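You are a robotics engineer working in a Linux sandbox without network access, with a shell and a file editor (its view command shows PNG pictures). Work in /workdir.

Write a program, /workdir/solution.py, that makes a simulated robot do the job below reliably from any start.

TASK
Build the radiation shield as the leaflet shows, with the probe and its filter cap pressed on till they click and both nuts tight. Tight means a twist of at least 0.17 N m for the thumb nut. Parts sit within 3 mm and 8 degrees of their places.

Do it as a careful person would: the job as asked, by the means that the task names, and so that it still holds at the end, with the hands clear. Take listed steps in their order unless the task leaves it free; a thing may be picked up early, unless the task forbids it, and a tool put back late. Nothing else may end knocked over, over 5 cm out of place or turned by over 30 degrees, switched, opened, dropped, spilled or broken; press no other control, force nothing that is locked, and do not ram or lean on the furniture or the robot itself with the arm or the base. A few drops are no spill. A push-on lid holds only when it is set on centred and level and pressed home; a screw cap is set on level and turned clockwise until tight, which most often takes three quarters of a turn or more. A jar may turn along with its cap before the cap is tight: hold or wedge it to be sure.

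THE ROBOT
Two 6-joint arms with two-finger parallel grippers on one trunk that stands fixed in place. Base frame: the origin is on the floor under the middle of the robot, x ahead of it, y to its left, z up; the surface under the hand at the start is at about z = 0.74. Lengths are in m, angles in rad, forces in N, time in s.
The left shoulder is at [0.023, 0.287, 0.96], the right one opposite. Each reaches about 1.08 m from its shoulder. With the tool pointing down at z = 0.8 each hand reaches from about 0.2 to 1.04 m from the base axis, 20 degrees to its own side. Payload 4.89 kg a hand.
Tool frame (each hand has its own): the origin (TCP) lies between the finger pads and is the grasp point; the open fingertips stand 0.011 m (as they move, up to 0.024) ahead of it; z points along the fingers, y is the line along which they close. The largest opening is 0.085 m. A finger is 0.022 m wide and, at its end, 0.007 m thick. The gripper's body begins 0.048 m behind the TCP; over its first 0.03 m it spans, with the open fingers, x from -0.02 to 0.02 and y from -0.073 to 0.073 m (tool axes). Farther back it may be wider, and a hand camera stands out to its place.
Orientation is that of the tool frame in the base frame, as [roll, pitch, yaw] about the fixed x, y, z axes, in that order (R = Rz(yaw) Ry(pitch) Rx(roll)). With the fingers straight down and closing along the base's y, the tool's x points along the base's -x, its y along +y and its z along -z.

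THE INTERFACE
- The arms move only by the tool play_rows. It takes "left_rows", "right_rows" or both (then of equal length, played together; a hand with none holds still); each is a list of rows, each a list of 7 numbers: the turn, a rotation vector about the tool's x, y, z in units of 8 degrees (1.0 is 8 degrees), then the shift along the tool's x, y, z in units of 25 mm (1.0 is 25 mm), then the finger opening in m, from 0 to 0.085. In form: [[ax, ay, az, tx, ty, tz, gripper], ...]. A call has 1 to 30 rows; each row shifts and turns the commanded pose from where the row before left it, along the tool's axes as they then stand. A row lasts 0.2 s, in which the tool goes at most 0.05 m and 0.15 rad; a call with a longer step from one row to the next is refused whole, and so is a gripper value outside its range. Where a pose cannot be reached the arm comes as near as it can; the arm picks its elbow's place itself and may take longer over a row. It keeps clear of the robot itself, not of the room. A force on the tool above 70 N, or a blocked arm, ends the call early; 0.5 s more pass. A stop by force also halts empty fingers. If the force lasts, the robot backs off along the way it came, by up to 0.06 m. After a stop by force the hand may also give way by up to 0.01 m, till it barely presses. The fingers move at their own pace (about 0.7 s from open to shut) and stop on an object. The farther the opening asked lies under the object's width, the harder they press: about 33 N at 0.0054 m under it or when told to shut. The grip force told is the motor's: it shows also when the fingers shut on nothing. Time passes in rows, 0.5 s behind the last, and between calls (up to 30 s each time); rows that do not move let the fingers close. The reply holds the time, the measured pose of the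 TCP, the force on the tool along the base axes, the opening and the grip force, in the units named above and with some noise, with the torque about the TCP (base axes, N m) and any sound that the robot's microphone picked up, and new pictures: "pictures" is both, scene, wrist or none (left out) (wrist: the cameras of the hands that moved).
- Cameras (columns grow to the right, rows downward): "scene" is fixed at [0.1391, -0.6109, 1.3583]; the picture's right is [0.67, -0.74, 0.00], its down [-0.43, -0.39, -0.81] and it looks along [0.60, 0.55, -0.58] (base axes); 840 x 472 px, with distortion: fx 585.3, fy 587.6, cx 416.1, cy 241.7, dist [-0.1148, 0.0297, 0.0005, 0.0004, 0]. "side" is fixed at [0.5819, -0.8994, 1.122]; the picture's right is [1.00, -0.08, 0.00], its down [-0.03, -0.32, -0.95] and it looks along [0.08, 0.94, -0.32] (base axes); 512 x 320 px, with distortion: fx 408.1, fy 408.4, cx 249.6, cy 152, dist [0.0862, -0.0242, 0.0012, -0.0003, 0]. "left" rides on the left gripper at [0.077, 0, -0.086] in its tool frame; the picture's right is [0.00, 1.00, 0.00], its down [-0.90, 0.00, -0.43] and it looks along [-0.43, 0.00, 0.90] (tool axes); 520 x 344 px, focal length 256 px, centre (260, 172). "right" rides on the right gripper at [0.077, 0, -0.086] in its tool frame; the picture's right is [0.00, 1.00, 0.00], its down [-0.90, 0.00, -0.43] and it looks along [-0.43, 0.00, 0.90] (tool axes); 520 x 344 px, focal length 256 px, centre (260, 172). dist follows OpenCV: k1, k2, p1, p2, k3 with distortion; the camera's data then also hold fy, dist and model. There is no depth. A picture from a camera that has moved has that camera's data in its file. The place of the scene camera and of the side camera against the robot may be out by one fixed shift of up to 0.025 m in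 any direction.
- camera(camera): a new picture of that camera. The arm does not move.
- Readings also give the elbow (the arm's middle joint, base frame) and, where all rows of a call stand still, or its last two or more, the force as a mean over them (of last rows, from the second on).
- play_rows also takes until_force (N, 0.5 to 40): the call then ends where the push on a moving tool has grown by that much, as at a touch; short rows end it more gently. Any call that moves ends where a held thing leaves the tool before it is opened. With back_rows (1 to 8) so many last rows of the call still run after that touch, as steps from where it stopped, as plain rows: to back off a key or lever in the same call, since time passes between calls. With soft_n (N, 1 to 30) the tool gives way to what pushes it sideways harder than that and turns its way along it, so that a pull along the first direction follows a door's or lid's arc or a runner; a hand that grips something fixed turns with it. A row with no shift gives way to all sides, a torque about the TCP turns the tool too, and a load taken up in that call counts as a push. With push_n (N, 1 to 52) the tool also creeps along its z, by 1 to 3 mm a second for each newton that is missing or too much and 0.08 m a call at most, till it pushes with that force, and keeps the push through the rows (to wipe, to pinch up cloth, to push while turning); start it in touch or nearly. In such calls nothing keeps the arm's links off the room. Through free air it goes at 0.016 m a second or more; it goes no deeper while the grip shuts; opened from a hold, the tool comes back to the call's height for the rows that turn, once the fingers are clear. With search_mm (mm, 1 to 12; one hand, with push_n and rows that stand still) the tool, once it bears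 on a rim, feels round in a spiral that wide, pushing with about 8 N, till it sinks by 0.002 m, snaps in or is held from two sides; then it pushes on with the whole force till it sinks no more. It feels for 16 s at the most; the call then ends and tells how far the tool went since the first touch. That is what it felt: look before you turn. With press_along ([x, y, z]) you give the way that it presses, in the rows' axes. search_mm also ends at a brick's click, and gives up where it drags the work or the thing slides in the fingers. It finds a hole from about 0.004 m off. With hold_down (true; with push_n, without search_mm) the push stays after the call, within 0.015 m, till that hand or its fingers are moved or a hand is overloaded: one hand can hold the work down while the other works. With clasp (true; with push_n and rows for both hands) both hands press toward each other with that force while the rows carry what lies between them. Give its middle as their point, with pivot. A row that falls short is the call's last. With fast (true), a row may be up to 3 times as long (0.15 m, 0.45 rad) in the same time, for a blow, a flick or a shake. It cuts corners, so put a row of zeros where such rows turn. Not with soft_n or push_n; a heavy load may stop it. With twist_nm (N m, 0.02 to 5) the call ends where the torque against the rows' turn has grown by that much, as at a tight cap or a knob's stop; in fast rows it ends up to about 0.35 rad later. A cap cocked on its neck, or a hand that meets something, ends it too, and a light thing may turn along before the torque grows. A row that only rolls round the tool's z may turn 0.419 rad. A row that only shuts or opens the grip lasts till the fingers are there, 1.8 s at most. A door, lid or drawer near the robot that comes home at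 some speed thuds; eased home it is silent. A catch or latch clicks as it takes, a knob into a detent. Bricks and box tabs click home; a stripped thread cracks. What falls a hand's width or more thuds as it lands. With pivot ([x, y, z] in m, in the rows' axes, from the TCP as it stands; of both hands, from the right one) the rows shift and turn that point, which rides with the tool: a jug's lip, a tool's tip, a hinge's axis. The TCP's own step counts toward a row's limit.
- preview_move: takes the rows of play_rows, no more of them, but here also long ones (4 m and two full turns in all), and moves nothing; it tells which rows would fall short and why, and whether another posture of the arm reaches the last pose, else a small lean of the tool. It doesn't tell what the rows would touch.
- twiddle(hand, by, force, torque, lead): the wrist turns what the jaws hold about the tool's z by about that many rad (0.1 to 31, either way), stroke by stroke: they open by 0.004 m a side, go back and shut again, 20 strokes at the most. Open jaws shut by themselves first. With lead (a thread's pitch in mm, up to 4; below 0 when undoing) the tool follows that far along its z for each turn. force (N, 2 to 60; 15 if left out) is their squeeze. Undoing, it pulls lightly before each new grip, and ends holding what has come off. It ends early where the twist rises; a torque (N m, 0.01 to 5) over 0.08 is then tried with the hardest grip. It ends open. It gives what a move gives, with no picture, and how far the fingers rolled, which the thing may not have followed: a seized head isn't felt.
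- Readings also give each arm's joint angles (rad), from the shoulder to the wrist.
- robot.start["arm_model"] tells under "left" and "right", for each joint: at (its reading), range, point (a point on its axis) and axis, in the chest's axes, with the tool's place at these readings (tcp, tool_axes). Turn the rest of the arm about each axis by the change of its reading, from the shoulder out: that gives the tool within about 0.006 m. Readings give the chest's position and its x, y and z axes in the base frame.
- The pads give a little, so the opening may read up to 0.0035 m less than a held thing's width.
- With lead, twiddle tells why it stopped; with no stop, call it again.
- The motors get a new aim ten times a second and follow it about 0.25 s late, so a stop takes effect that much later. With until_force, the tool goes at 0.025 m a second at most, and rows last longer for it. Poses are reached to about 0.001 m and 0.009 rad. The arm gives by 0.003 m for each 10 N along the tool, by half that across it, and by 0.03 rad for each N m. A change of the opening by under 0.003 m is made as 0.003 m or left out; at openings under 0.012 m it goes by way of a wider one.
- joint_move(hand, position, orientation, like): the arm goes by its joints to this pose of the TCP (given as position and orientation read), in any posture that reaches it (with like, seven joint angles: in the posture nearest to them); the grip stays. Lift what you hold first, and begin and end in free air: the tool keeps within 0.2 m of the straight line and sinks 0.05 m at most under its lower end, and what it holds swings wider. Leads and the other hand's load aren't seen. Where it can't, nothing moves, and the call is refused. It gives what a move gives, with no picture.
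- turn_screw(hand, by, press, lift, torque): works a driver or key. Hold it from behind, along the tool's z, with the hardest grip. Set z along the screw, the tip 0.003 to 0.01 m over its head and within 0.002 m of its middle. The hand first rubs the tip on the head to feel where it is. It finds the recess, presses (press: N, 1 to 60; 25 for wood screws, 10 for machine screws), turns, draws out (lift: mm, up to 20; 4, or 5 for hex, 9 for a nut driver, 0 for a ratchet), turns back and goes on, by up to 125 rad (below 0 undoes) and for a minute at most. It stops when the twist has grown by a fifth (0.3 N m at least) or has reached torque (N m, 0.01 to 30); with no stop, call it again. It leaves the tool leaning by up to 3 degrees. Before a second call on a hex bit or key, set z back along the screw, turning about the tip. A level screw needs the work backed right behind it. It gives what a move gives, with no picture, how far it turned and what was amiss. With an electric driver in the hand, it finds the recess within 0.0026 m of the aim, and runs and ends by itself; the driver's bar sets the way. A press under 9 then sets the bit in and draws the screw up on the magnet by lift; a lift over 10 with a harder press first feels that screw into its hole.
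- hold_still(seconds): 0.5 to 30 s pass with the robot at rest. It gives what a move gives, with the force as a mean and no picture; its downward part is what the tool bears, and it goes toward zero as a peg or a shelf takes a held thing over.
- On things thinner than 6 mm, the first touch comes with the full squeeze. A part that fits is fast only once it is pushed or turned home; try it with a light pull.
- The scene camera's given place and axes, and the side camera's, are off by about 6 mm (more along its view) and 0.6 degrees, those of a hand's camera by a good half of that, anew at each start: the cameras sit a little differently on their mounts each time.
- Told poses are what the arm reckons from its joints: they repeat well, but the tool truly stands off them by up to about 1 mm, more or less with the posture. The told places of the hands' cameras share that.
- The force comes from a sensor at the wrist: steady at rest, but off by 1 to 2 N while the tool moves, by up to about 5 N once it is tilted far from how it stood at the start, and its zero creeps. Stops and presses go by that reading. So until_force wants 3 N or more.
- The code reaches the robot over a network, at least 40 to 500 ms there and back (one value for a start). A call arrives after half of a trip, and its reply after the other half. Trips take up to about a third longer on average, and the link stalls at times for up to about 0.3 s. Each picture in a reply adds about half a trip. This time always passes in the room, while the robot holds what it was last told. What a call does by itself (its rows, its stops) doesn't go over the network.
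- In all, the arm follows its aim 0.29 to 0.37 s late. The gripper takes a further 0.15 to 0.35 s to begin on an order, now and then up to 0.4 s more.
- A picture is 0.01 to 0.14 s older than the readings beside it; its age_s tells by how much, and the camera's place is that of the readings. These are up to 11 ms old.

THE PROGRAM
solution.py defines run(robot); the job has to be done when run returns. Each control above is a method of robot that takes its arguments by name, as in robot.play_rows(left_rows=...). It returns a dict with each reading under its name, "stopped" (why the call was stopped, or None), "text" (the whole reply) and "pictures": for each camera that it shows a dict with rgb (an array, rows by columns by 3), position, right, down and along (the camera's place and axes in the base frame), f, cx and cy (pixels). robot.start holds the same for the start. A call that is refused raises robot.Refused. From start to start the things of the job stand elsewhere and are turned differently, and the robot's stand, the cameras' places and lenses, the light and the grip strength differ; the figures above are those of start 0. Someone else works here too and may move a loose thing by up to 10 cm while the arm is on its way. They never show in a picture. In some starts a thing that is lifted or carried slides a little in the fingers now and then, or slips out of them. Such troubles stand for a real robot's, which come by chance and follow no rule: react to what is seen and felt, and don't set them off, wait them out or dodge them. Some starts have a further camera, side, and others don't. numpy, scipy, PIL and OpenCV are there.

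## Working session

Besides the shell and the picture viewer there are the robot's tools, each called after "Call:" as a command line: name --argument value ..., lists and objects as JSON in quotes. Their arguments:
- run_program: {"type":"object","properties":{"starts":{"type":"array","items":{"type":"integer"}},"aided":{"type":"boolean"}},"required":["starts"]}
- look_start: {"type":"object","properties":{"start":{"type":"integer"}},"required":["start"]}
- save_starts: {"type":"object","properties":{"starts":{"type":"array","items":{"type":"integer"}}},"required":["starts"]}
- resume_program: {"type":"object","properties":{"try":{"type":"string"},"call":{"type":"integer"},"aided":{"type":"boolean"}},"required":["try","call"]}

Start 0 reads:
time: 0.0
left_position: [0.5403, 0.1488, 1.085]
left_orientation: [-3.142, -0.002, -3.14]
left_force: [0.0, 0.0, 0.0]
left_ft_torque: [0.0, 0.0, 0.0]
left_width: 0.0852
left_grasp_force: 0.1
left_joint angles: [0.269, 0.112, 0.0, 1.6, 1.71, 1.571, 0.271]
left_elbow: [0.104, 0.4008, 1.382]
right_position: [0.6211, -0.4631, 1.0692]
right_orientation: [-3.14, 0.002, -3.138]
right_force: [0.0, 0.0, 0.0]
right_ft_torque: [0.0, 0.0, 0.0]
right_width: 0.0852
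right_grasp_force: 0.1
right_joint angles: [-0.318, 0.141, 0.0, 1.607, 1.752, 1.571, -0.321]
right_elbow: [0.119, -0.4319, 1.3812]
chest position: [0.0001, -0.0, 0.96]
chest axes: [[1.0, 0.0004, 0.0], [-0.0004, 1.0, 0.0], [0.0, 0.0, 1.0]]
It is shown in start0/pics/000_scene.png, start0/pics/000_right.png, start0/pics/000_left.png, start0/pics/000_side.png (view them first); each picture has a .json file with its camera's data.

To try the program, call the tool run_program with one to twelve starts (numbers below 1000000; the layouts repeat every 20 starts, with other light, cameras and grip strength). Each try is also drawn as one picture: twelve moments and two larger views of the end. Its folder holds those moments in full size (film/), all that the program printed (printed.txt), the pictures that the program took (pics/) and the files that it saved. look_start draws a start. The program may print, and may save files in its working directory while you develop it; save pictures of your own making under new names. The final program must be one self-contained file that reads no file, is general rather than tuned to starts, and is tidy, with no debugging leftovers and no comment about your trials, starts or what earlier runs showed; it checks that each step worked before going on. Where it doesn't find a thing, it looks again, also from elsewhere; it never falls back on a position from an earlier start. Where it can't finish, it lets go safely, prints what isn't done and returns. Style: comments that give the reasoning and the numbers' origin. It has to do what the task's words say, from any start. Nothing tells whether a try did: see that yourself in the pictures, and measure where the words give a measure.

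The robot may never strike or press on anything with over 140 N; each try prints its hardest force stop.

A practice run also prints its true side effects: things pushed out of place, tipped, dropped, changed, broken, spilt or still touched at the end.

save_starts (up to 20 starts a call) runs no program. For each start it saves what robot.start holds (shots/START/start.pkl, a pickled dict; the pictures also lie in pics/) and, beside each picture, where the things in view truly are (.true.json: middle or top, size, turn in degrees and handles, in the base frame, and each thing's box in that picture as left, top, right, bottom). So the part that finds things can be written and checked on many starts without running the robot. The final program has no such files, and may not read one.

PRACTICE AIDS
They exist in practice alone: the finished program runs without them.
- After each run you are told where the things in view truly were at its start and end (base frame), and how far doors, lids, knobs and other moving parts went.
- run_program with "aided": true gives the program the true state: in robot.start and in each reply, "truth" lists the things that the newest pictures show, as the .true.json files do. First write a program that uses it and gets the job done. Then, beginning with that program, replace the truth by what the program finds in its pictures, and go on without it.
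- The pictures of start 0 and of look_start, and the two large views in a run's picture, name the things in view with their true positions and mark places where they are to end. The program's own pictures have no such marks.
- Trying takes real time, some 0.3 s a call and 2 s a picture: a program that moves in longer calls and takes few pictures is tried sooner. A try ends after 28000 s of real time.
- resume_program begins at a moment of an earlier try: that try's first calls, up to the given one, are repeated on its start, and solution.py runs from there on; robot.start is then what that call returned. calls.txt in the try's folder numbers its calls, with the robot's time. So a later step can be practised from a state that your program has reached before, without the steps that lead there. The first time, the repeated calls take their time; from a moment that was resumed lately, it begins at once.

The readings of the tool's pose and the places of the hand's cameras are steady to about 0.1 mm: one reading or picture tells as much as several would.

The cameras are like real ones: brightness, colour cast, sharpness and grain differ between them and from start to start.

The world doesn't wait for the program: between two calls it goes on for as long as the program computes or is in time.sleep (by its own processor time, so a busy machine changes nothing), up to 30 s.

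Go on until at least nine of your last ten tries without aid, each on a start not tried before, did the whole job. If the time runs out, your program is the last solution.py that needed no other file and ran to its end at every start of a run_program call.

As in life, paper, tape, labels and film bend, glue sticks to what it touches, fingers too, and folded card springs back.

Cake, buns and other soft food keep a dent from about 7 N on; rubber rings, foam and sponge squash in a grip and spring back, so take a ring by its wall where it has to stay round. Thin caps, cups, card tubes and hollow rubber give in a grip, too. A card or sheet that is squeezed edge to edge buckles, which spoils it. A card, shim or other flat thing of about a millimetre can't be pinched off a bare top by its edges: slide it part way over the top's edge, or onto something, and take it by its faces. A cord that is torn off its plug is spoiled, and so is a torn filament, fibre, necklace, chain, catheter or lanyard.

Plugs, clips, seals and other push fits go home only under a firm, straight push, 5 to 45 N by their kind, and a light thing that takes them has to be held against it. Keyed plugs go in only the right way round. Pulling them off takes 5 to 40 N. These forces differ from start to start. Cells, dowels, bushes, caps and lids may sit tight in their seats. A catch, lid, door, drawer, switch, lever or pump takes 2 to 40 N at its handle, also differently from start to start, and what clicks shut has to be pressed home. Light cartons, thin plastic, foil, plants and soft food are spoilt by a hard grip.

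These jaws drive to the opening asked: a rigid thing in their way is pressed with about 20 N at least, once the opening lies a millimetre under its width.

```bash
cd /workdir; ls -laR . | head -50; cat start0/pics/*.json; nproc; free -g; python3 -c "import cv2, scipy, numpy; print(cv2.__version__, scipy.__version__, numpy.__version__)"
```

```text
.:
total 16
drwxr-xr-x  4 agent agent 4096 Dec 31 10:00 .
drwxr-xr-x 22 root  root  4096 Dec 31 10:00 ..
drwxr-xr-x  2 agent agent 4096 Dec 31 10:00 pics
drwxr-xr-x  3 agent agent 4096 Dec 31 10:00 start0

./pics:
total 8
drwxr-xr-x 2 agent agent 4096 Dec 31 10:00 .
drwxr-xr-x 4 agent agent 4096 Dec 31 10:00 ..

./start0:
total 12
drwxr-xr-x 3 agent agent 4096 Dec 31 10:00 .
drwxr-xr-x 4 agent agent 4096 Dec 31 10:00 ..
drwxr-xr-x 2 agent agent 4096 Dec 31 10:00 pics

./start0/pics:
total 1420
drwxr-xr-x 2 agent agent   4096 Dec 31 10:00 .
drwxr-xr-x 3 agent agent   4096 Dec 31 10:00 ..
-rw-r--r-- 1 agent agent    191 Jan  1  1970 000_left.json
-rw-r--r-- 1 agent agent 278419 Jan  1  1970 000_left.png
-rw-r--r-- 1 agent agent    197 Jan  1  1970 000_right.json
-rw-r--r-- 1 agent agent 293625 Jan  1  1970 000_right.png
-rw-r--r-- 1 agent agent    275 Jan  1  1970 000_scene.json
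-rw-r--r-- 1 agent agent 577621 Jan  1  1970 000_scene.png
-rw-r--r-- 1 agent agent    277 Jan  1  1970 000_side.json
-rw-r--r-- 1 agent agent 271102 Jan  1  1970 000_side.png
{"position": [0.4626, 0.1483, 1.1718], "right": [-0.002, 1.0, 0.0015], "down": [0.903, 0.0012, 0.4297], "along": [0.4297, 0.0022, -0.903], "f": 256.5, "cx": 260.0, "cy": 172.0, "age_s": 0.03}{"position": [0.5434, -0.4641, 1.1547], "right": [-0.0043, 1.0, -0.0008], "down": [0.9016, 0.0042, 0.4326], "along": [0.4326, 0.0012, -0.9016], "f": 256.5, "cx": 260.0, "cy": 172.0, "age_s": 0.051}{"position": [0.1391, -0.6109, 1.3583], "right": [0.6748, -0.738, 0.0], "down": [-0.4283, -0.3916, -0.8144], "along": [0.601, 0.5496, -0.5803], "f": 585.3, "cx": 416.1, "cy": 241.7, "fy": 587.6, "dist": [-0.1148, 0.0297, 0.0005, 0.0004, 0], "model": "radial", "age_s": 0.047}{"position": [0.5819, -0.8994, 1.122], "right": [0.9966, -0.0827, 0.0], "down": [-0.0268, -0.3232, -0.9459], "along": [0.0782, 0.9427, -0.3243], "f": 408.1, "cx": 249.6, "cy": 152.0, "fy": 408.4, "dist": [0.0862, -0.0242, 0.0012, -0.0003, 0], "model": "radial", "age_s": 0.029}2
               total        used        free      shared  buff/cache   available
Mem:               3           0           3           0           0           3
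Swap:              0           0           0
4.12.0 1.16.1 2.3.5
```

View /workdir/start0/pics/000_scene.png

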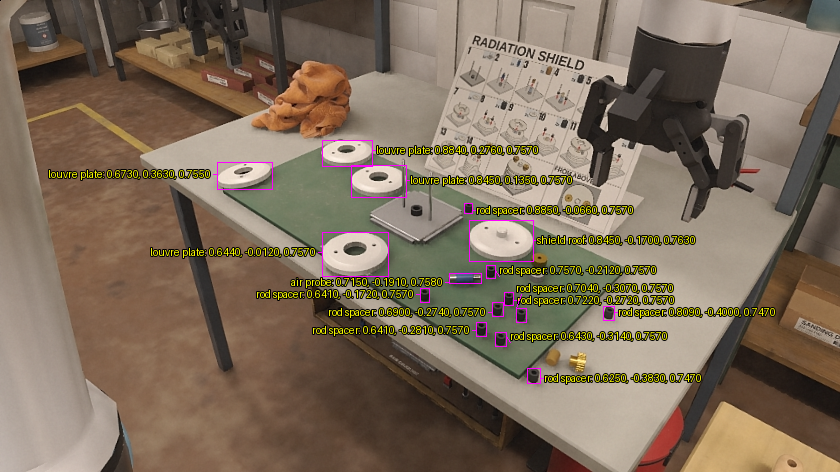

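View /workdir/start0/pics/000_right.png

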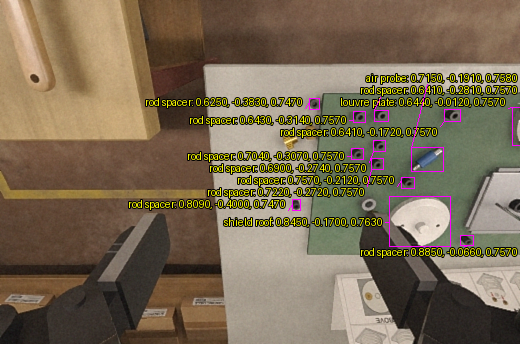

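View /workdir/start0/pics/000_left.png

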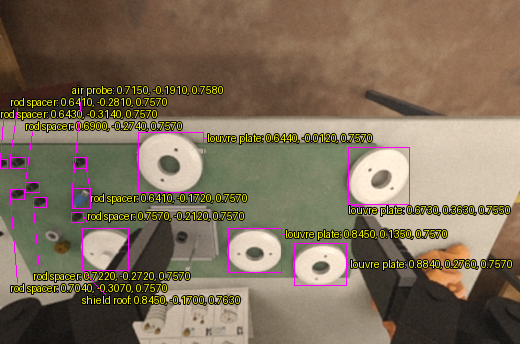

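View /workdir/start0/pics/000_side.png

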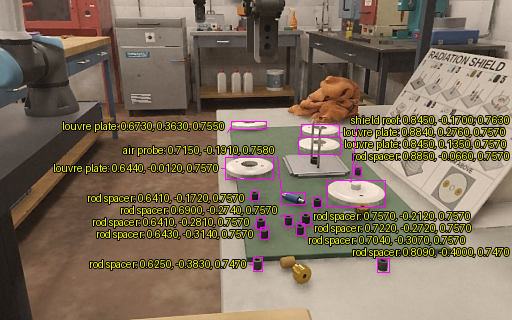

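Call:
save_starts --starts '[0,1,2,3,4,5,6,7,8,9,10,11,12,13,14,15,16,17,18,19]'

```text
shots/0: start.pkl, pics/000_scene.true.json, pics/000_right.true.json, pics/000_left.true.json, pics/000_side.true.json
shots/1: start.pkl, pics/000_scene.true.json, pics/000_right.true.json, pics/000_left.true.json, pics/000_side.true.json
shots/2: start.pkl, pics/000_scene.true.json, pics/000_right.true.json, pics/000_left.true.json, pics/000_side.true.json
shots/3: start.pkl, pics/000_scene.true.json, pics/000_right.true.json, pics/000_left.true.json, pics/000_side.true.json
shots/4: start.pkl, pics/000_scene.true.json, pics/000_right.true.json, pics/000_left.true.json, pics/000_side.true.json
shots/5: start.pkl, pics/000_scene.true.json, pics/000_right.true.json, pics/000_left.true.json, pics/000_side.true.json
shots/6: start.pkl, pics/000_scene.true.json, pics/000_right.true.json, pics/000_left.true.json, pics/000_side.true.json
shots/7: start.pkl, pics/000_scene.true.json, pics/000_right.true.json, pics/000_left.true.json, pics/000_side.true.json
shots/8: start.pkl, pics/000_scene.true.json, pics/000_right.true.json, pics/000_left.true.json, pics/000_side.true.json
shots/9: start.pkl, pics/000_scene.true.json, pics/000_right.true.json, pics/000_left.true.json, pics/000_side.true.json
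shots/10: start.pkl, pics/000_scene.true.json, pics/000_right.true.json, pics/000_left.true.json, pics/000_side.true.json
shots/11: start.pkl, pics/000_scene.true.json, pics/000_right.true.json, pics/000_left.true.json, pics/000_side.true.json
shots/12: start.pkl, pics/000_scene.true.json, pics/000_right.true.json, pics/000_left.true.json, pics/000_side.true.json
shots/13: start.pkl, pics/000_scene.true.json, pics/000_right.true.json, pics/000_left.true.json, pics/000_side.true.json
shots/14: start.pkl, pics/000_scene.true.json, pics/000_right.true.json, pics/000_left.true.json, pics/000_side.true.json
shots/15: start.pkl, pics/000_scene.true.json, pics/000_right.true.json, pics/000_left.true.json, pics/000_side.true.json
shots/16: start.pkl, pics/000_scene.true.json, pics/000_right.true.json, pics/000_left.true.json, pics/000_side.true.json
shots/17: start.pkl, pics/000_scene.true.json, pics/000_right.true.json, pics/000_left.true.json, pics/000_side.true.json
shots/18: start.pkl, pics/000_scene.true.json, pics/000_right.true.json, pics/000_left.true.json, pics/000_side.true.json
shots/19: start.pkl, pics/000_scene.true.json, pics/000_right.true.json, pics/000_left.true.json, pics/000_side.true.json
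```

```bash
cd /workdir; ls shots/0 shots/0/pics; cat shots/0/pics/000_scene.true.json; echo; python3 -c "
import pickle
d=pickle.load(open('shots/0/start.pkl','rb'))
for k,v in d.items():
    if k=='pictures':
        for c,p in v.items(): print(c,{a:(b if a!='rgb' else b.shape) for a,b in p.items()})
    else: print(k,repr(v))
"
```

```text
shots/0:
pics
start.pkl

shots/0/pics:
000_left.json
000_left.png
000_left.true.json
000_right.json
000_right.png
000_right.true.json
000_scene.json
000_scene.png
000_scene.true.json
000_side.json
000_side.png
000_side.true.json
{"time_s": 0.0, "things": [{"name": "rod spacer", "centre": [0.641, -0.172, 0.757], "size": [0.013, 0.013, 0.014], "yaw": -157.0, "tilt": 0, "foot_top_z": [0.75, 0.764], "box": [420, 288, 429, 302]}, {"name": "rod spacer", "centre": [0.885, -0.066, 0.757], "size": [0.013, 0.013, 0.014], "yaw": -34.0, "tilt": 0, "foot_top_z": [0.75, 0.764], "box": [464, 203, 472, 213]}, {"name": "louvre plate", "centre": [0.673, 0.363, 0.755], "size": [0.109, 0.109, 0.014], "yaw": -129.0, "tilt": 8, "foot_top_z": [0.737, 0.773], "box": [217, 162, 272, 189]}, {"name": "rod spacer", "centre": [0.69, -0.274, 0.757], "size": [0.013, 0.013, 0.014], "yaw": 9.0, "tilt": 0, "foot_top_z": [0.75, 0.764], "box": [492, 302, 503, 316]}, {"name": "rod spacer", "centre": [0.643, -0.314, 0.757], "size": [0.013, 0.013, 0.014], "yaw": 75.0, "tilt": 0, "foot_top_z": [0.75, 0.764], "box": [495, 332, 506, 346]}, {"name": "louvre plate", "centre": [0.644, -0.012, 0.757], "size": [0.109, 0.109, 0.014], "yaw": -30.0, "tilt": 0, "foot_top_z": [0.75, 0.764], "box": [322, 232, 388, 276]}, {"name": "rod spacer", "centre": [0.757, -0.212, 0.757], "size": [0.013, 0.013, 0.014], "yaw": 105.0, "tilt": 0, "foot_top_z": [0.75, 0.764], "box": [486, 265, 495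, 278]}, {"name": "rod spacer", "centre": [0.722, -0.272, 0.757], "size": [0.013, 0.013, 0.014], "yaw": -170.0, "tilt": 0, "foot_top_z": [0.75, 0.764], "box": [504, 292, 513, 305]}, {"name": "louvre plate", "centre": [0.884, 0.276, 0.757], "size": [0.109, 0.109, 0.014], "yaw": -11.0, "tilt": 0, "foot_top_z": [0.75, 0.764], "box": [322, 140, 372, 166]}, {"name": "rod spacer", "centre": [0.641, -0.281, 0.757], "size": [0.013, 0.013, 0.014], "yaw": -15.0, "tilt": 0, "foot_top_z": [0.75, 0.764], "box": [476, 322, 486, 336]}, {"name": "rod spacer", "centre": [0.704, -0.307, 0.757], "size": [0.013, 0.013, 0.014], "yaw": 41.0, "tilt": 0, "foot_top_z": [0.75, 0.764], "box": [516, 308, 526, 322]}, {"name": "louvre plate", "centre": [0.845, 0.135, 0.757], "size": [0.109, 0.109, 0.014], "yaw": -90.0, "tilt": 0, "foot_top_z": [0.75, 0.764], "box": [351, 165, 406, 197]}, {"name": "rod spacer", "centre": [0.625, -0.383, 0.747], "size": [0.013, 0.013, 0.014], "yaw": 43.0, "tilt": 0, "foot_top_z": [0.74, 0.754], "box": [527, 368, 540, 383]}, {"name": "rod spacer", "centre": [0.809, -0.4, 0.747], "size": [0.013, 0.013, 0.014], "yaw": -19.0, "tilt": 0, "foot_top_z": [0.74, 0.754], "box": [603, 306, 614, 320]}, {"name": "shield roof", "centre": [0.845, -0.17, 0.763], "size": [0.109, 0.109, 0.027], "yaw": -90.0, "tilt": 0, "foot_top_z": [0.75, 0.777], "box": [469, 220, 533, 261]}, {"name": "air probe", "centre": [0.715, -0.191, 0.758], "size": [0.016, 0.016, 0.051], "yaw": 94.0, "tilt": 90, "foot_top_z": [0.75, 0.766], "box": [449, 273, 481, 283]}]}
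stopped None
text 'time: 0.0\nleft_position: [0.5403, 0.1488, 1.085]\nleft_orientation: [-3.142, -0.002, -3.14]\nleft_force: [0.0, 0.0, 0.0]\nleft_ft_torque: [0.0, 0.0, 0.0]\nleft_width: 0.0852\nleft_grasp_force: 0.1\nleft_joint angles: [0.269, 0.112, 0.0, 1.6, 1.71, 1.571, 0.271]\nleft_elbow: [0.104, 0.4008, 1.382]\nright_position: [0.6211, -0.4631, 1.0692]\nright_orientation: [-3.14, 0.002, -3.138]\nright_force: [0.0, 0.0, 0.0]\nright_ft_torque: [0.0, 0.0, 0.0]\nright_width: 0.0852\nright_grasp_force: 0.1\nright_joint angles: [-0.318, 0.141, 0.0, 1.607, 1.752, 1.571, -0.321]\nright_elbow: [0.119, -0.4319, 1.3812]\nchest position: [0.0001, -0.0, 0.96]\nchest axes: [[1.0, 0.0004, 0.0], [-0.0004, 1.0, 0.0], [0.0, 0.0, 1.0]]'
time 0.0
left_position [0.5403, 0.1488, 1.085]
left_orientation [-3.142, -0.002, -3.14]
left_force [0.0, 0.0, 0.0]
left_ft_torque [0.0, 0.0, 0.0]
left_width 0.0852
left_grasp_force 0.1
left_joint angles [0.269, 0.112, 0.0, 1.6, 1.71, 1.571, 0.271]
left_elbow [0.104, 0.4008, 1.382]
right_position [0.6211, -0.4631, 1.0692]
right_orientation [-3.14, 0.002, -3.138]
right_force [0.0, 0.0, 0.0]
right_ft_torque [0.0, 0.0, 0.0]
right_width 0.0852
right_grasp_force 0.1
right_joint angles [-0.318, 0.141, 0.0, 1.607, 1.752, 1.571, -0.321]
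right_elbow [0.119, -0.4319, 1.3812]
chest position [0.0001, -0.0, 0.96]
chest axes [[1.0, 0.0004, 0.0], [-0.0004, 1.0, 0.0], [0.0, 0.0, 1.0]]
scene {'position': array([ 0.1391, -0.6109,  1.3583]), 'right': array([ 0.6748, -0.738 ,  0.    ]), 'down': array([-0.4283, -0.3916, -0.8144]), 'along': array([ 0.601 ,  0.5496, -0.5803]), 'f': 585.3, 'cx': 416.1, 'cy': 241.7, 'fy': 587.6, 'dist': array([-0.1148,  0.0297,  0.0005,  0.0004,  0.    ]), 'model': 'radial', 'age_s': 0.047, 'rgb': (472, 840, 3)}
right {'position': array([ 0.5434, -0.4641,  1.1547]), 'right': array([-4.3e-03,  1.0e+00, -8.0e-04]), 'down': array([0.9016, 0.0042, 0.4326]), 'along': array([ 0.4326,  0.0012, -0.9016]), 'f': 256.5, 'cx': 260.0, 'cy': 172.0, 'age_s': 0.051, 'rgb': (344, 520, 3)}
left {'position': array([0.4626, 0.1483, 1.1718]), 'right': array([-0.002 ,  1.    ,  0.0015]), 'down': array([0.903 , 0.0012, 0.4297]), 'along': array([ 0.4297,  0.0022, -0.903 ]), 'f': 256.5, 'cx': 260.0, 'cy': 172.0, 'age_s': 0.03, 'rgb': (344, 520, 3)}
side {'position': array([ 0.5819, -0.8994,  1.122 ]), 'right': array([ 0.9966, -0.0827,  0.    ]), 'down': array([-0.0268, -0.3232, -0.9459]), 'along': array([ 0.0782,  0.9427, -0.3243]), 'f': 408.1, 'cx': 249.6, 'cy': 152.0, 'fy': 408.4, 'dist': array([ 0.0862, -0.0242,  0.0012, -0.0003,  0.    ]), 'model': 'radial', 'age_s': 0.029, 'rgb': (320, 512, 3)}
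arm_model {'left': {'at': [0.26913, 0.11205, 0.0, 1.59977, 1.7106, 1.5708, 0.27], 'range': [[-2.96706, 2.96706], [-1.65806, 1.95477], [0.0, 0.0], [0.03491, 2.86234], [-1.15192, 4.76475], [-2.96706, 2.96706], [-3.05433, 3.05433]], 'point': [[0.06, 0.42, 0.0], [0.0233, 0.287, 0.0], [0.0233, 0.287, 0.0], [0.104, 0.4006, 0.4223], [0.4781, 0.2974, 0.3672], [0.4443, 0.175, 0.3672], [0.5406, 0.1485, 0.2671]], 'axis': [[0.0, 0.0, -1.0], [0.2658, 0.964, 0.0], [0.0, 0.0, 0.0], [0.2658, 0.964, 0.0], [-0.2658, -0.964, 0.0], [0.964, -0.2658, -0.0012], [0.0012, -0.0003, 1.0]], 'slides': [False, False, False, False, False, False, False], 'tcp': [0.5405, 0.1485, 0.125], 'tool_axes': [[-1.0, -0.0009, 0.0012], [-0.0009, 1.0, 0.0003], [-0.0012, 0.0003, -1.0]]}, 'right': {'at': [-0.3173, 0.14155, 0.0, 1.60797, 1.75196, 1.57149, -0.32097], 'range': [[-2.96706, 2.96706], [-1.65806, 1.95477], [0.0, 0.0], [0.03491, 2.86234], [-1.15192, 4.76475], [-2.96706, 2.96706], [-3.05433, 3.05433]], 'point': [[0.06, -0.42, 0.0], [0.1031, -0.2889, 0.0], [0.1031, -0.2889, 0.0], [0.1191, -0.432, 0.4208], [0.4856, -0.5524, 0.3511], [0.5252, -0.4317, 0.3511], [0.6205, -0.463, 0.2513]], 'axis': [[0.0, 0.0, 1.0], [0.3119, 0.9501, 0.0], [0.0, 0.0, 0.0], [0.3119, 0.9501, 0.0], [-0.3119, -0.9501, 0.0], [-0.9501, 0.3119, -0.0024], [0.0021, -0.0014, -1.0]], 'slides': [False, False, False, False, False, False, False], 'tcp': [0.6208, -0.4632, 0.1093], 'tool_axes': [[-1.0, -0.0037, -0.0021], [-0.0037, 1.0, -0.0014], [0.0021, -0.0014, -1.0]]}}
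```

View /workdir/shots/0/pics/000_scene.png

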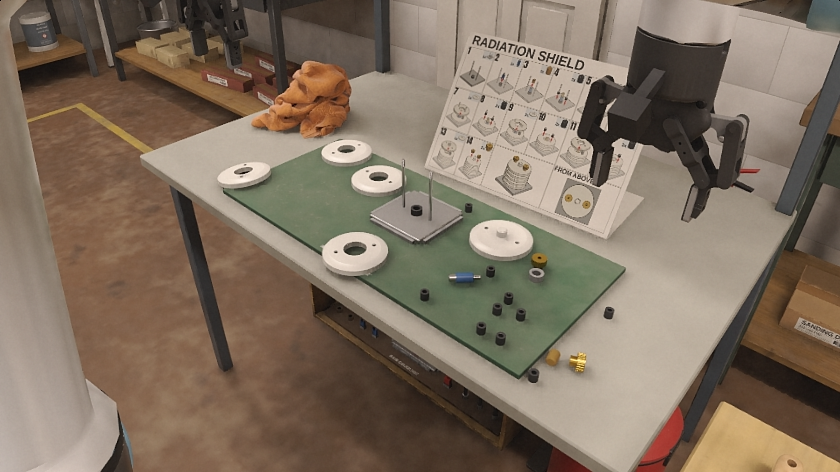

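```bash
cd /workdir; mkdir -p v; python3 -c "
import pickle,cv2,numpy as np,json
for g in range(5):
    ims=[]
    for s in range(g*4,g*4+4):
        im=cv2.imread(f'shots/{s}/pics/000_scene.png')
        print(s,im.shape)
        im=cv2.resize(im,(840,472))
        cv2.putText(im,str(s),(10,30),0,1,(0,255,255),2)
        ims.append(im)
    cv2.imwrite(f'v/g{g}.png',np.vstack([np.hstack(ims[:2]),np.hstack(ims[2:])]))
from collections import Counter
for s in range(20):
    d=pickle.load(open(f'shots/{s}/start.pkl','rb'))
    th=json.load(open(f'shots/{s}/pics/000_scene.true.json'))['things']
    print(s,dict(Counter(t['name'] for t in th)),list(d['pictures']),d['chest position'],d['left_position'],d['right_position'])
"
```

```text
0 (472, 840, 3)
1 (472, 840, 3)
2 (472, 840, 3)
3 (472, 840, 3)
4 (472, 840, 3)
5 (472, 840, 3)
6 (472, 840, 3)
7 (472, 840, 3)
8 (472, 840, 3)
9 (472, 840, 3)
10 (472, 840, 3)
11 (472, 840, 3)
12 (472, 840, 3)
13 (472, 840, 3)
14 (472, 840, 3)
15 (472, 840, 3)
16 (472, 840, 3)
17 (472, 840, 3)
18 (472, 840, 3)
19 (472, 840, 3)
0 {'rod spacer': 10, 'louvre plate': 4, 'shield roof': 1, 'air probe': 1} ['scene', 'right', 'left', 'side'] [0.0001, -0.0, 0.96] [0.5403, 0.1488, 1.085] [0.6211, -0.4631, 1.0692]
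1 {'rod spacer': 10, 'louvre plate': 4, 'shield roof': 1, 'air probe': 1} ['scene', 'right', 'left', 'side'] [0.0, -0.0001, 0.9602] [0.5556, 0.0736, 1.0388] [0.5908, -0.4617, 1.087]
2 {'rod spacer': 10, 'louvre plate': 4, 'shield roof': 1, 'air probe': 1} ['scene', 'right', 'left', 'side'] [-0.0001, -0.0, 0.96] [0.6069, 0.0778, 1.0052] [0.595, -0.4769, 1.0506]
3 {'rod spacer': 10, 'louvre plate': 4, 'shield roof': 1, 'air probe': 1} ['scene', 'right', 'left', 'side'] [-0.0, 0.0001, 0.9602] [0.4736, 0.0, 1.0972] [0.371, -0.4667, 1.0945]
4 {'rod spacer': 10, 'louvre plate': 4, 'shield roof': 1, 'air probe': 1} ['scene', 'right', 'left', 'side'] [0.0, 0.0001, 0.9598] [0.5604, 0.0169, 1.0352] [0.5441, -0.5112, 1.0192]
5 {'rod spacer': 10, 'louvre plate': 4, 'shield roof': 1, 'air probe': 1} ['scene', 'right', 'left', 'side'] [-0.0, 0.0, 0.9602] [0.5601, -0.0254, 1.0277] [0.4444, -0.5753, 1.0111]
6 {'rod spacer': 10, 'louvre plate': 4, 'shield roof': 1, 'air probe': 1} ['scene', 'right', 'left', 'side'] [-0.0001, 0.0001, 0.96] [0.5468, 0.1225, 1.0747] [0.6103, -0.3155, 1.0152]
7 {'rod spacer': 10, 'louvre plate': 4, 'shield roof': 1, 'air probe': 1} ['scene', 'right', 'left', 'side'] [-0.0001, -0.0, 0.9602] [0.5525, 0.0938, 1.0011] [0.4809, -0.4613, 1.0363]
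8 {'rod spacer': 10, 'louvre plate': 4, 'shield roof': 1, 'air probe': 1} ['scene', 'right', 'left', 'side'] [0.0001, -0.0, 0.96] [0.5872, 0.083, 1.0831] [0.6398, -0.4384, 1.0247]
9 {'rod spacer': 10, 'louvre plate': 4, 'shield roof': 1, 'air probe': 1} ['scene', 'right', 'left', 'side'] [-0.0, -0.0, 0.96] [0.538, 0.1577, 1.0774] [0.6257, -0.3865, 1.0782]
10 {'rod spacer': 10, 'louvre plate': 4, 'shield roof': 1, 'air probe': 1} ['scene', 'right', 'left', 'side'] [-0.0001, 0.0, 0.9602] [0.5541, 0.085, 1.0638] [0.5076, -0.3639, 1.0625]
11 {'rod spacer': 10, 'louvre plate': 4, 'shield roof': 1, 'air probe': 1} ['scene', 'right', 'left', 'side'] [-0.0001, 0.0001, 0.96] [0.5419, 0.144, 1.006] [0.6397, -0.4721, 1.054]
12 {'rod spacer': 10, 'louvre plate': 4, 'shield roof': 1, 'air probe': 1} ['scene', 'right', 'left', 'side'] [-0.0, 0.0, 0.9598] [0.5511, 0.1031, 1.0758] [0.5105, -0.3376, 1.0973]
13 {'rod spacer': 10, 'louvre plate': 4, 'shield roof': 1, 'air probe': 1} ['scene', 'right', 'left', 'side'] [-0.0002, 0.0, 0.96] [0.6101, 0.1714, 1.0512] [0.489, -0.363, 1.043]
14 {'rod spacer': 10, 'louvre plate': 4, 'shield roof': 1, 'air probe': 1} ['scene', 'right', 'left', 'side'] [-0.0002, 0.0, 0.9599] [0.5586, 0.0458, 1.0245] [0.5073, -0.4289, 1.0965]
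15 {'rod spacer': 10, 'louvre plate': 4, 'shield roof': 1, 'air probe': 1} ['scene', 'right', 'left', 'side'] [0.0001, 0.0001, 0.9599] [0.5582, 0.0475, 1.058] [0.4649, -0.3956, 1.0612]
16 {'rod spacer': 10, 'louvre plate': 4, 'shield roof': 1, 'air probe': 1} ['scene', 'right', 'left', 'side'] [-0.0001, -0.0002, 0.9599] [0.5552, 0.0787, 1.0729] [0.5198, -0.357, 1.0765]
17 {'rod spacer': 10, 'louvre plate': 4, 'shield roof': 1, 'air probe': 1} ['scene', 'right', 'left', 'side'] [-0.0002, -0.0001, 0.96] [0.5393, 0.1535, 1.085] [0.6157, -0.3315, 1.032]
18 {'rod spacer': 10, 'louvre plate': 4, 'shield roof': 1, 'air probe': 1} ['scene', 'right', 'left', 'side'] [-0.0001, -0.0001, 0.9601] [0.643, 0.1076, 0.9976] [0.5121, -0.4314, 1.0716]
19 {'rod spacer': 10, 'louvre plate': 4, 'shield roof': 1, 'air probe': 1} ['scene', 'right', 'left', 'side'] [0.0001, 0.0001, 0.9598] [0.6377, 0.1732, 1.0812] [0.5193, -0.3353, 1.027]
```

View /workdir/v/g0.png

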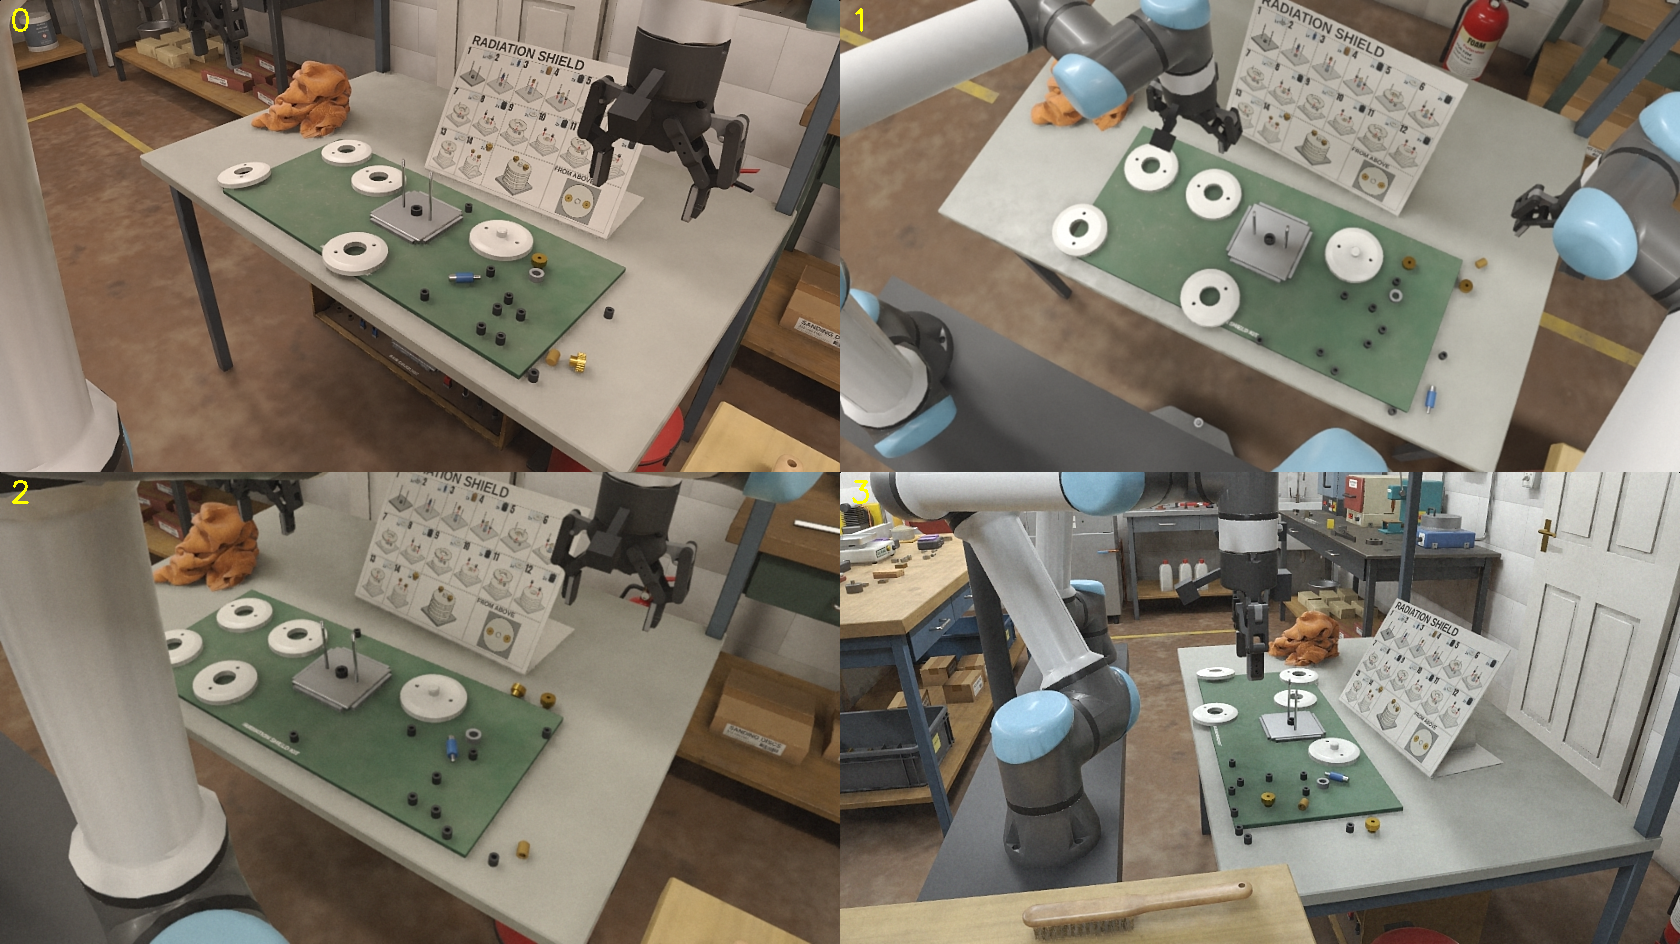

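View /workdir/v/g1.png

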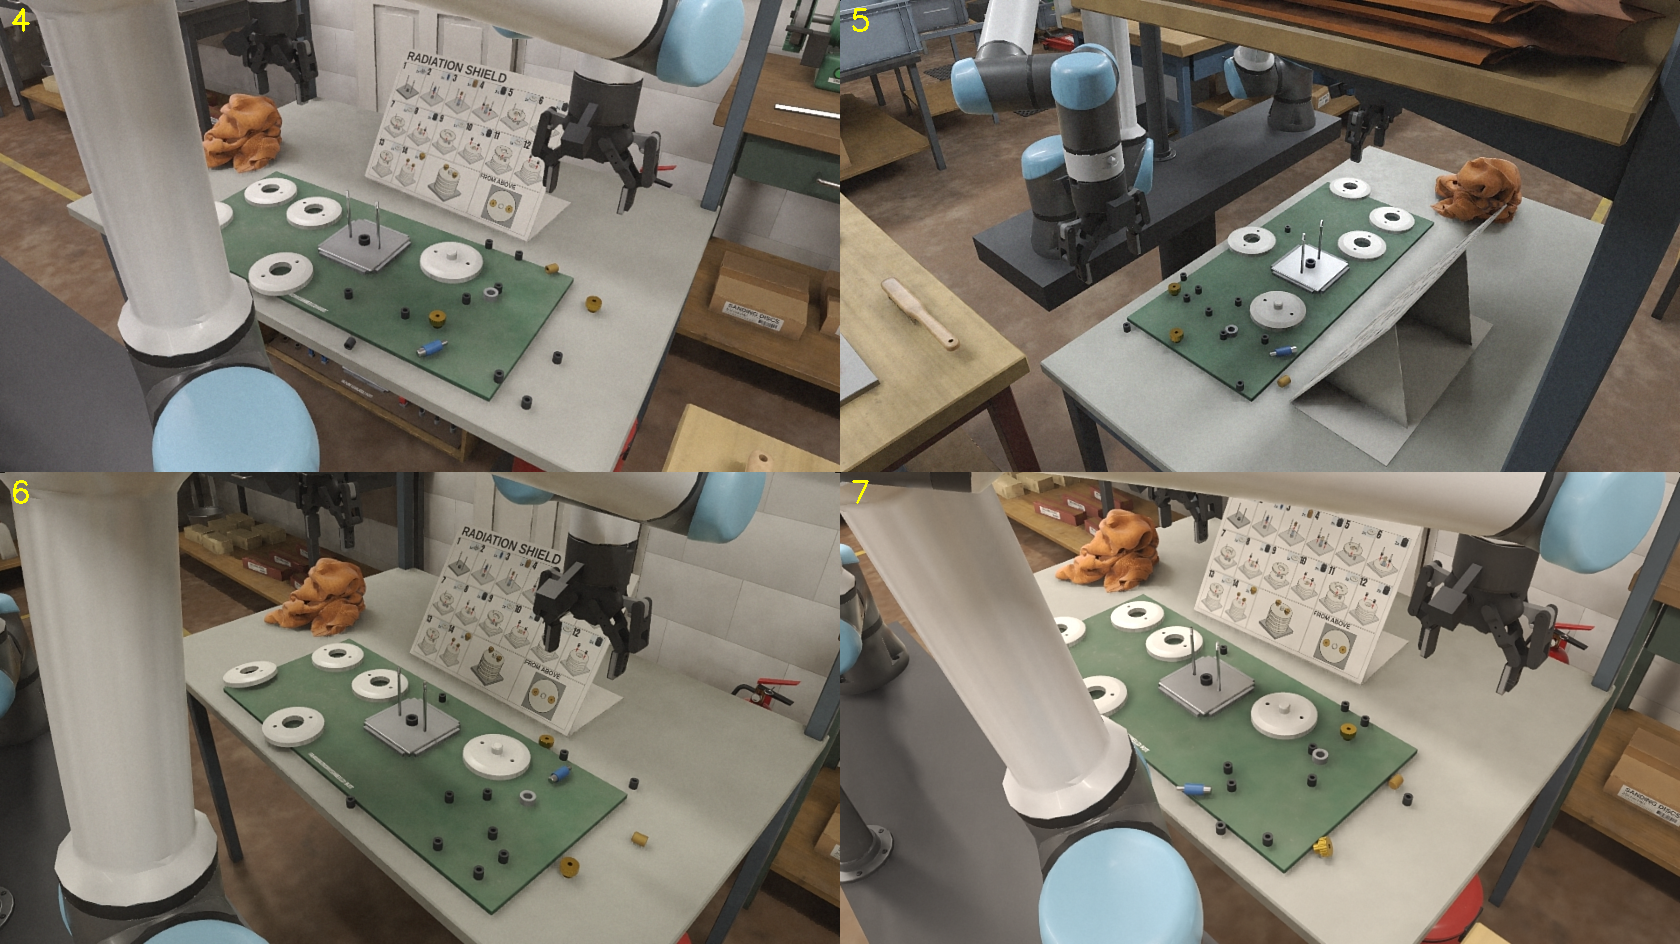

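View /workdir/v/g2.png

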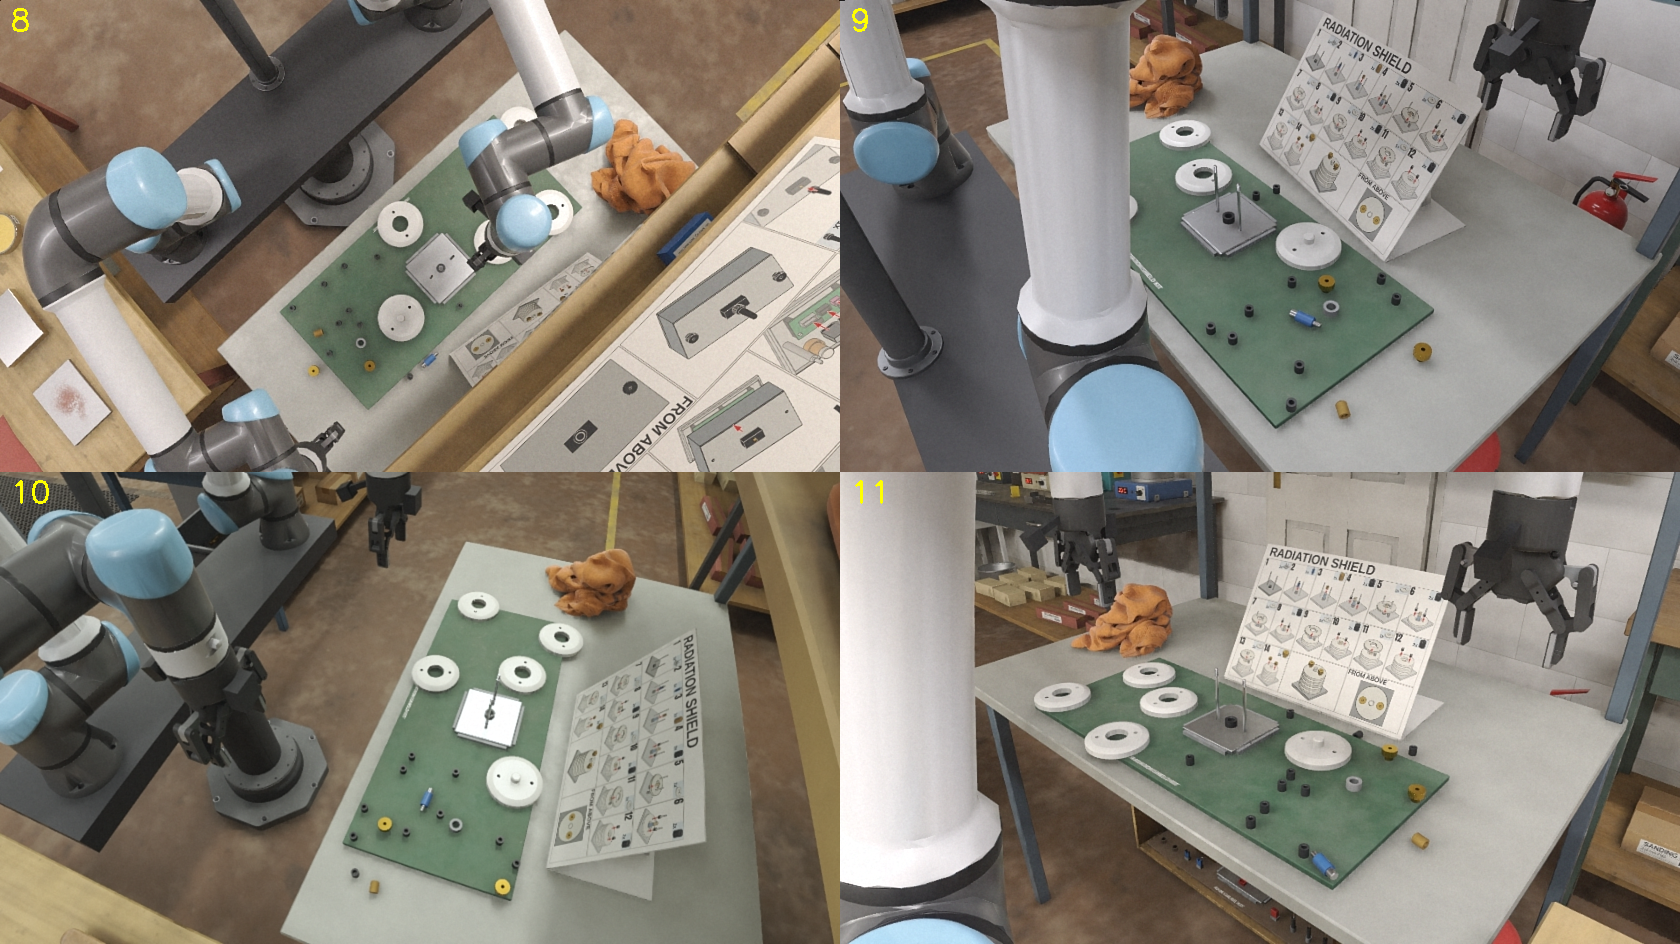

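```bash
cd /workdir; python3 -c "
import json
for s in range(20):
    th=json.load(open(f'shots/{s}/pics/000_scene.true.json'))['things']
    print(s,'P',[(t['centre'],t['tilt']) for t in th if t['name']=='louvre plate'])
    print('   R',[(t['centre'],t['tilt'],t['size']) for t in th if t['name']=='shield roof'],'pr',[(t['centre'],t['tilt'],t['size']) for t in th if t['name']=='air probe'], 'sp',[(t['centre'],t['tilt']) for t in th if t['name']=='rod spacer' and t['tilt']!=0], set(tuple(t['size']) for t in th if t['name']=='rod spacer'))
"
```

```text
0 P [([0.673, 0.363, 0.755], 8), ([0.644, -0.012, 0.757], 0), ([0.884, 0.276, 0.757], 0), ([0.845, 0.135, 0.757], 0)]
   R [([0.845, -0.17, 0.763], 0, [0.109, 0.109, 0.027])] pr [([0.715, -0.191, 0.758], 90, [0.016, 0.016, 0.051])] sp [] {(0.013, 0.013, 0.014)}
1 P [([0.411, 0.29, 0.757], 0), ([0.399, -0.007, 0.757], 0), ([0.595, 0.23, 0.757], 0), ([0.595, 0.085, 0.757], 0)]
   R [([0.595, -0.22, 0.763], 0, [0.109, 0.109, 0.027])] pr [([0.399, -0.45, 0.748], 90, [0.016, 0.016, 0.051])] sp [] {(0.013, 0.013, 0.014)}
2 P [([0.488, 0.261, 0.757], 0), ([0.476, 0.101, 0.757], 0), ([0.645, 0.23, 0.757], 0), ([0.645, 0.085, 0.757], 0)]
   R [([0.645, -0.22, 0.763], 0, [0.109, 0.109, 0.027])] pr [([0.556, -0.31, 0.758], 90, [0.016, 0.016, 0.051])] sp [] {(0.013, 0.013, 0.014)}
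3 P [([0.414, 0.36, 0.756], 9), ([0.38, 0.085, 0.757], 0), ([0.644, 0.29, 0.757], 0), ([0.595, 0.135, 0.757], 0)]
   R [([0.611, -0.15, 0.763], 0, [0.109, 0.109, 0.027])] pr [([0.583, -0.256, 0.758], 90, [0.016, 0.016, 0.051])] sp [] {(0.013, 0.013, 0.014)}
4 P [([0.497, 0.218, 0.757], 0), ([0.451, -0.041, 0.757], 0), ([0.645, 0.18, 0.757], 0), ([0.634, 0.045, 0.757], 0)]
   R [([0.645, -0.27, 0.763], 0, [0.109, 0.109, 0.027])] pr [([0.442, -0.358, 0.758], 90, [0.016, 0.016, 0.051])] sp [([0.39, -0.243, 0.746], 90)] {(0.013, 0.013, 0.014)}
5 P [([0.384, 0.246, 0.757], 0), ([0.338, -0.114, 0.757], 0), ([0.545, 0.18, 0.757], 0), ([0.545, 0.035, 0.757], 0)]
   R [([0.531, -0.267, 0.763], 0, [0.109, 0.109, 0.027])] pr [([0.609, -0.354, 0.758], 90, [0.016, 0.016, 0.051])] sp [] {(0.013, 0.013, 0.014)}
6 P [([0.476, 0.354, 0.756], 10), ([0.442, 0.132, 0.757], 0), ([0.652, 0.287, 0.757], 0), ([0.645, 0.135, 0.757], 0)]
   R [([0.645, -0.17, 0.763], 0, [0.109, 0.109, 0.027])] pr [([0.682, -0.273, 0.758], 90, [0.016, 0.016, 0.051])] sp [] {(0.013, 0.013, 0.014)}
7 P [([0.403, 0.335, 0.757], 0), ([0.339, 0.103, 0.757], 0), ([0.556, 0.271, 0.757], 0), ([0.545, 0.135, 0.757], 0)]
   R [([0.536, -0.164, 0.763], 0, [0.109, 0.109, 0.027])] pr [([0.317, -0.186, 0.758], 90, [0.016, 0.016, 0.051])] sp [] {(0.013, 0.013, 0.014)}
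8 P [([0.432, 0.374, 0.754], 7), ([0.405, -0.009, 0.757], 0), ([0.634, 0.28, 0.757], 0), ([0.595, 0.135, 0.757], 0)]
   R [([0.572, -0.161, 0.763], 0, [0.109, 0.109, 0.027])] pr [([0.693, -0.178, 0.748], 90, [0.016, 0.016, 0.051])] sp [] {(0.013, 0.013, 0.014)}
9 P [([0.313, 0.311, 0.757], 0), ([0.295, 0.157, 0.757], 0), ([0.552, 0.29, 0.757], 0), ([0.495, 0.135, 0.757], 0)]
   R [([0.521, -0.143, 0.763], 0, [0.109, 0.109, 0.027])] pr [([0.405, -0.264, 0.758], 90, [0.016, 0.016, 0.051])] sp [] {(0.013, 0.013, 0.014)}
10 P [([0.688, 0.337, 0.757], 0), ([0.651, 0.072, 0.757], 0), ([0.917, 0.284, 0.757], 0), ([0.845, 0.135, 0.757], 0)]
   R [([0.885, -0.146, 0.763], 0, [0.109, 0.109, 0.027])] pr [([0.732, -0.241, 0.758], 90, [0.016, 0.016, 0.051])] sp [] {(0.013, 0.013, 0.014)}
11 P [([0.562, 0.328, 0.757], 0), ([0.537, 0.108, 0.757], 0), ([0.745, 0.28, 0.757], 0), ([0.691, 0.151, 0.757], 0)]
   R [([0.745, -0.17, 0.763], 0, [0.109, 0.109, 0.027])] pr [([0.525, -0.343, 0.758], 90, [0.016, 0.016, 0.051])] sp [([0.842, -0.186, 0.746], 90)] {(0.013, 0.013, 0.014)}
12 P [([0.609, 0.355, 0.756], 10), ([0.595, 0.135, 0.757], 0), ([0.745, 0.28, 0.757], 0), ([0.745, 0.135, 0.757], 0)]
   R [([0.745, -0.17, 0.763], 0, [0.109, 0.109, 0.027])] pr [([0.714, -0.253, 0.758], 90, [0.016, 0.016, 0.051])] sp [] {(0.013, 0.013, 0.014)}
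13 P [([0.728, 0.361, 0.755], 9), ([0.649, -0.033, 0.757], 0), ([0.925, 0.287, 0.757], 0), ([0.802, 0.138, 0.757], 0)]
   R [([0.845, -0.17, 0.763], 0, [0.109, 0.109, 0.027])] pr [([0.887, -0.274, 0.758], 90, [0.016, 0.016, 0.051])] sp [] {(0.013, 0.013, 0.014)}
14 P [([0.569, 0.313, 0.757], 0), ([0.553, 0.105, 0.757], 0), ([0.767, 0.236, 0.757], 0), ([0.545, -0.048, 0.757], 0)]
   R [([0.745, -0.17, 0.763], 0, [0.109, 0.109, 0.027])] pr [([0.531, -0.208, 0.758], 90, [0.016, 0.016, 0.051])] sp [([0.493, -0.304, 0.746], 90)] {(0.013, 0.013, 0.014)}
15 P [([0.342, 0.307, 0.757], 0), ([0.303, 0.075, 0.757], 0), ([0.563, 0.291, 0.757], 0), ([0.495, 0.135, 0.757], 0)]
   R [([0.495, -0.17, 0.763], 0, [0.109, 0.109, 0.027])] pr [([0.618, -0.248, 0.748], 90, [0.016, 0.016, 0.051])] sp [] {(0.013, 0.013, 0.014)}
16 P [([0.384, 0.313, 0.757], 0), ([0.345, 0.04, 0.757], 0), ([0.576, 0.287, 0.757], 0), ([0.545, 0.135, 0.757], 0)]
   R [([0.509, -0.154, 0.763], 0, [0.109, 0.109, 0.027])] pr [([0.52, -0.258, 0.758], 90, [0.016, 0.016, 0.051])] sp [] {(0.013, 0.013, 0.014)}
17 P [([0.559, 0.368, 0.754], 8), ([0.53, -0.083, 0.757], 0), ([0.745, 0.28, 0.757], 0), ([0.745, 0.135, 0.757], 0)]
   R [([0.766, -0.172, 0.763], 0, [0.109, 0.109, 0.027])] pr [([0.601, -0.268, 0.758], 90, [0.016, 0.016, 0.051])] sp [([0.842, -0.074, 0.746], 90)] {(0.013, 0.013, 0.014)}
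18 P [([0.483, 0.243, 0.757], 0), ([0.396, 0.025, 0.757], 0), ([0.683, 0.239, 0.757], 10), ([0.639, 0.091, 0.757], 0)]
   R [([0.595, -0.22, 0.763], 0, [0.109, 0.109, 0.027])] pr [([0.438, -0.33, 0.758], 90, [0.016, 0.016, 0.051])] sp [([0.698, -0.235, 0.746], 90), ([0.655, -0.437, 0.746], 90)] {(0.013, 0.013, 0.014)}
19 P [([0.579, 0.345, 0.757], 0), ([0.595, 0.135, 0.757], 0), ([0.758, 0.274, 0.757], 0), ([0.79, 0.133, 0.757], 0)]
   R [([0.745, -0.17, 0.763], 0, [0.109, 0.109, 0.027])] pr [([0.825, -0.263, 0.758], 90, [0.016, 0.016, 0.051])] sp [([0.486, 0.055, 0.746], 90)] {(0.013, 0.013, 0.014)}
```

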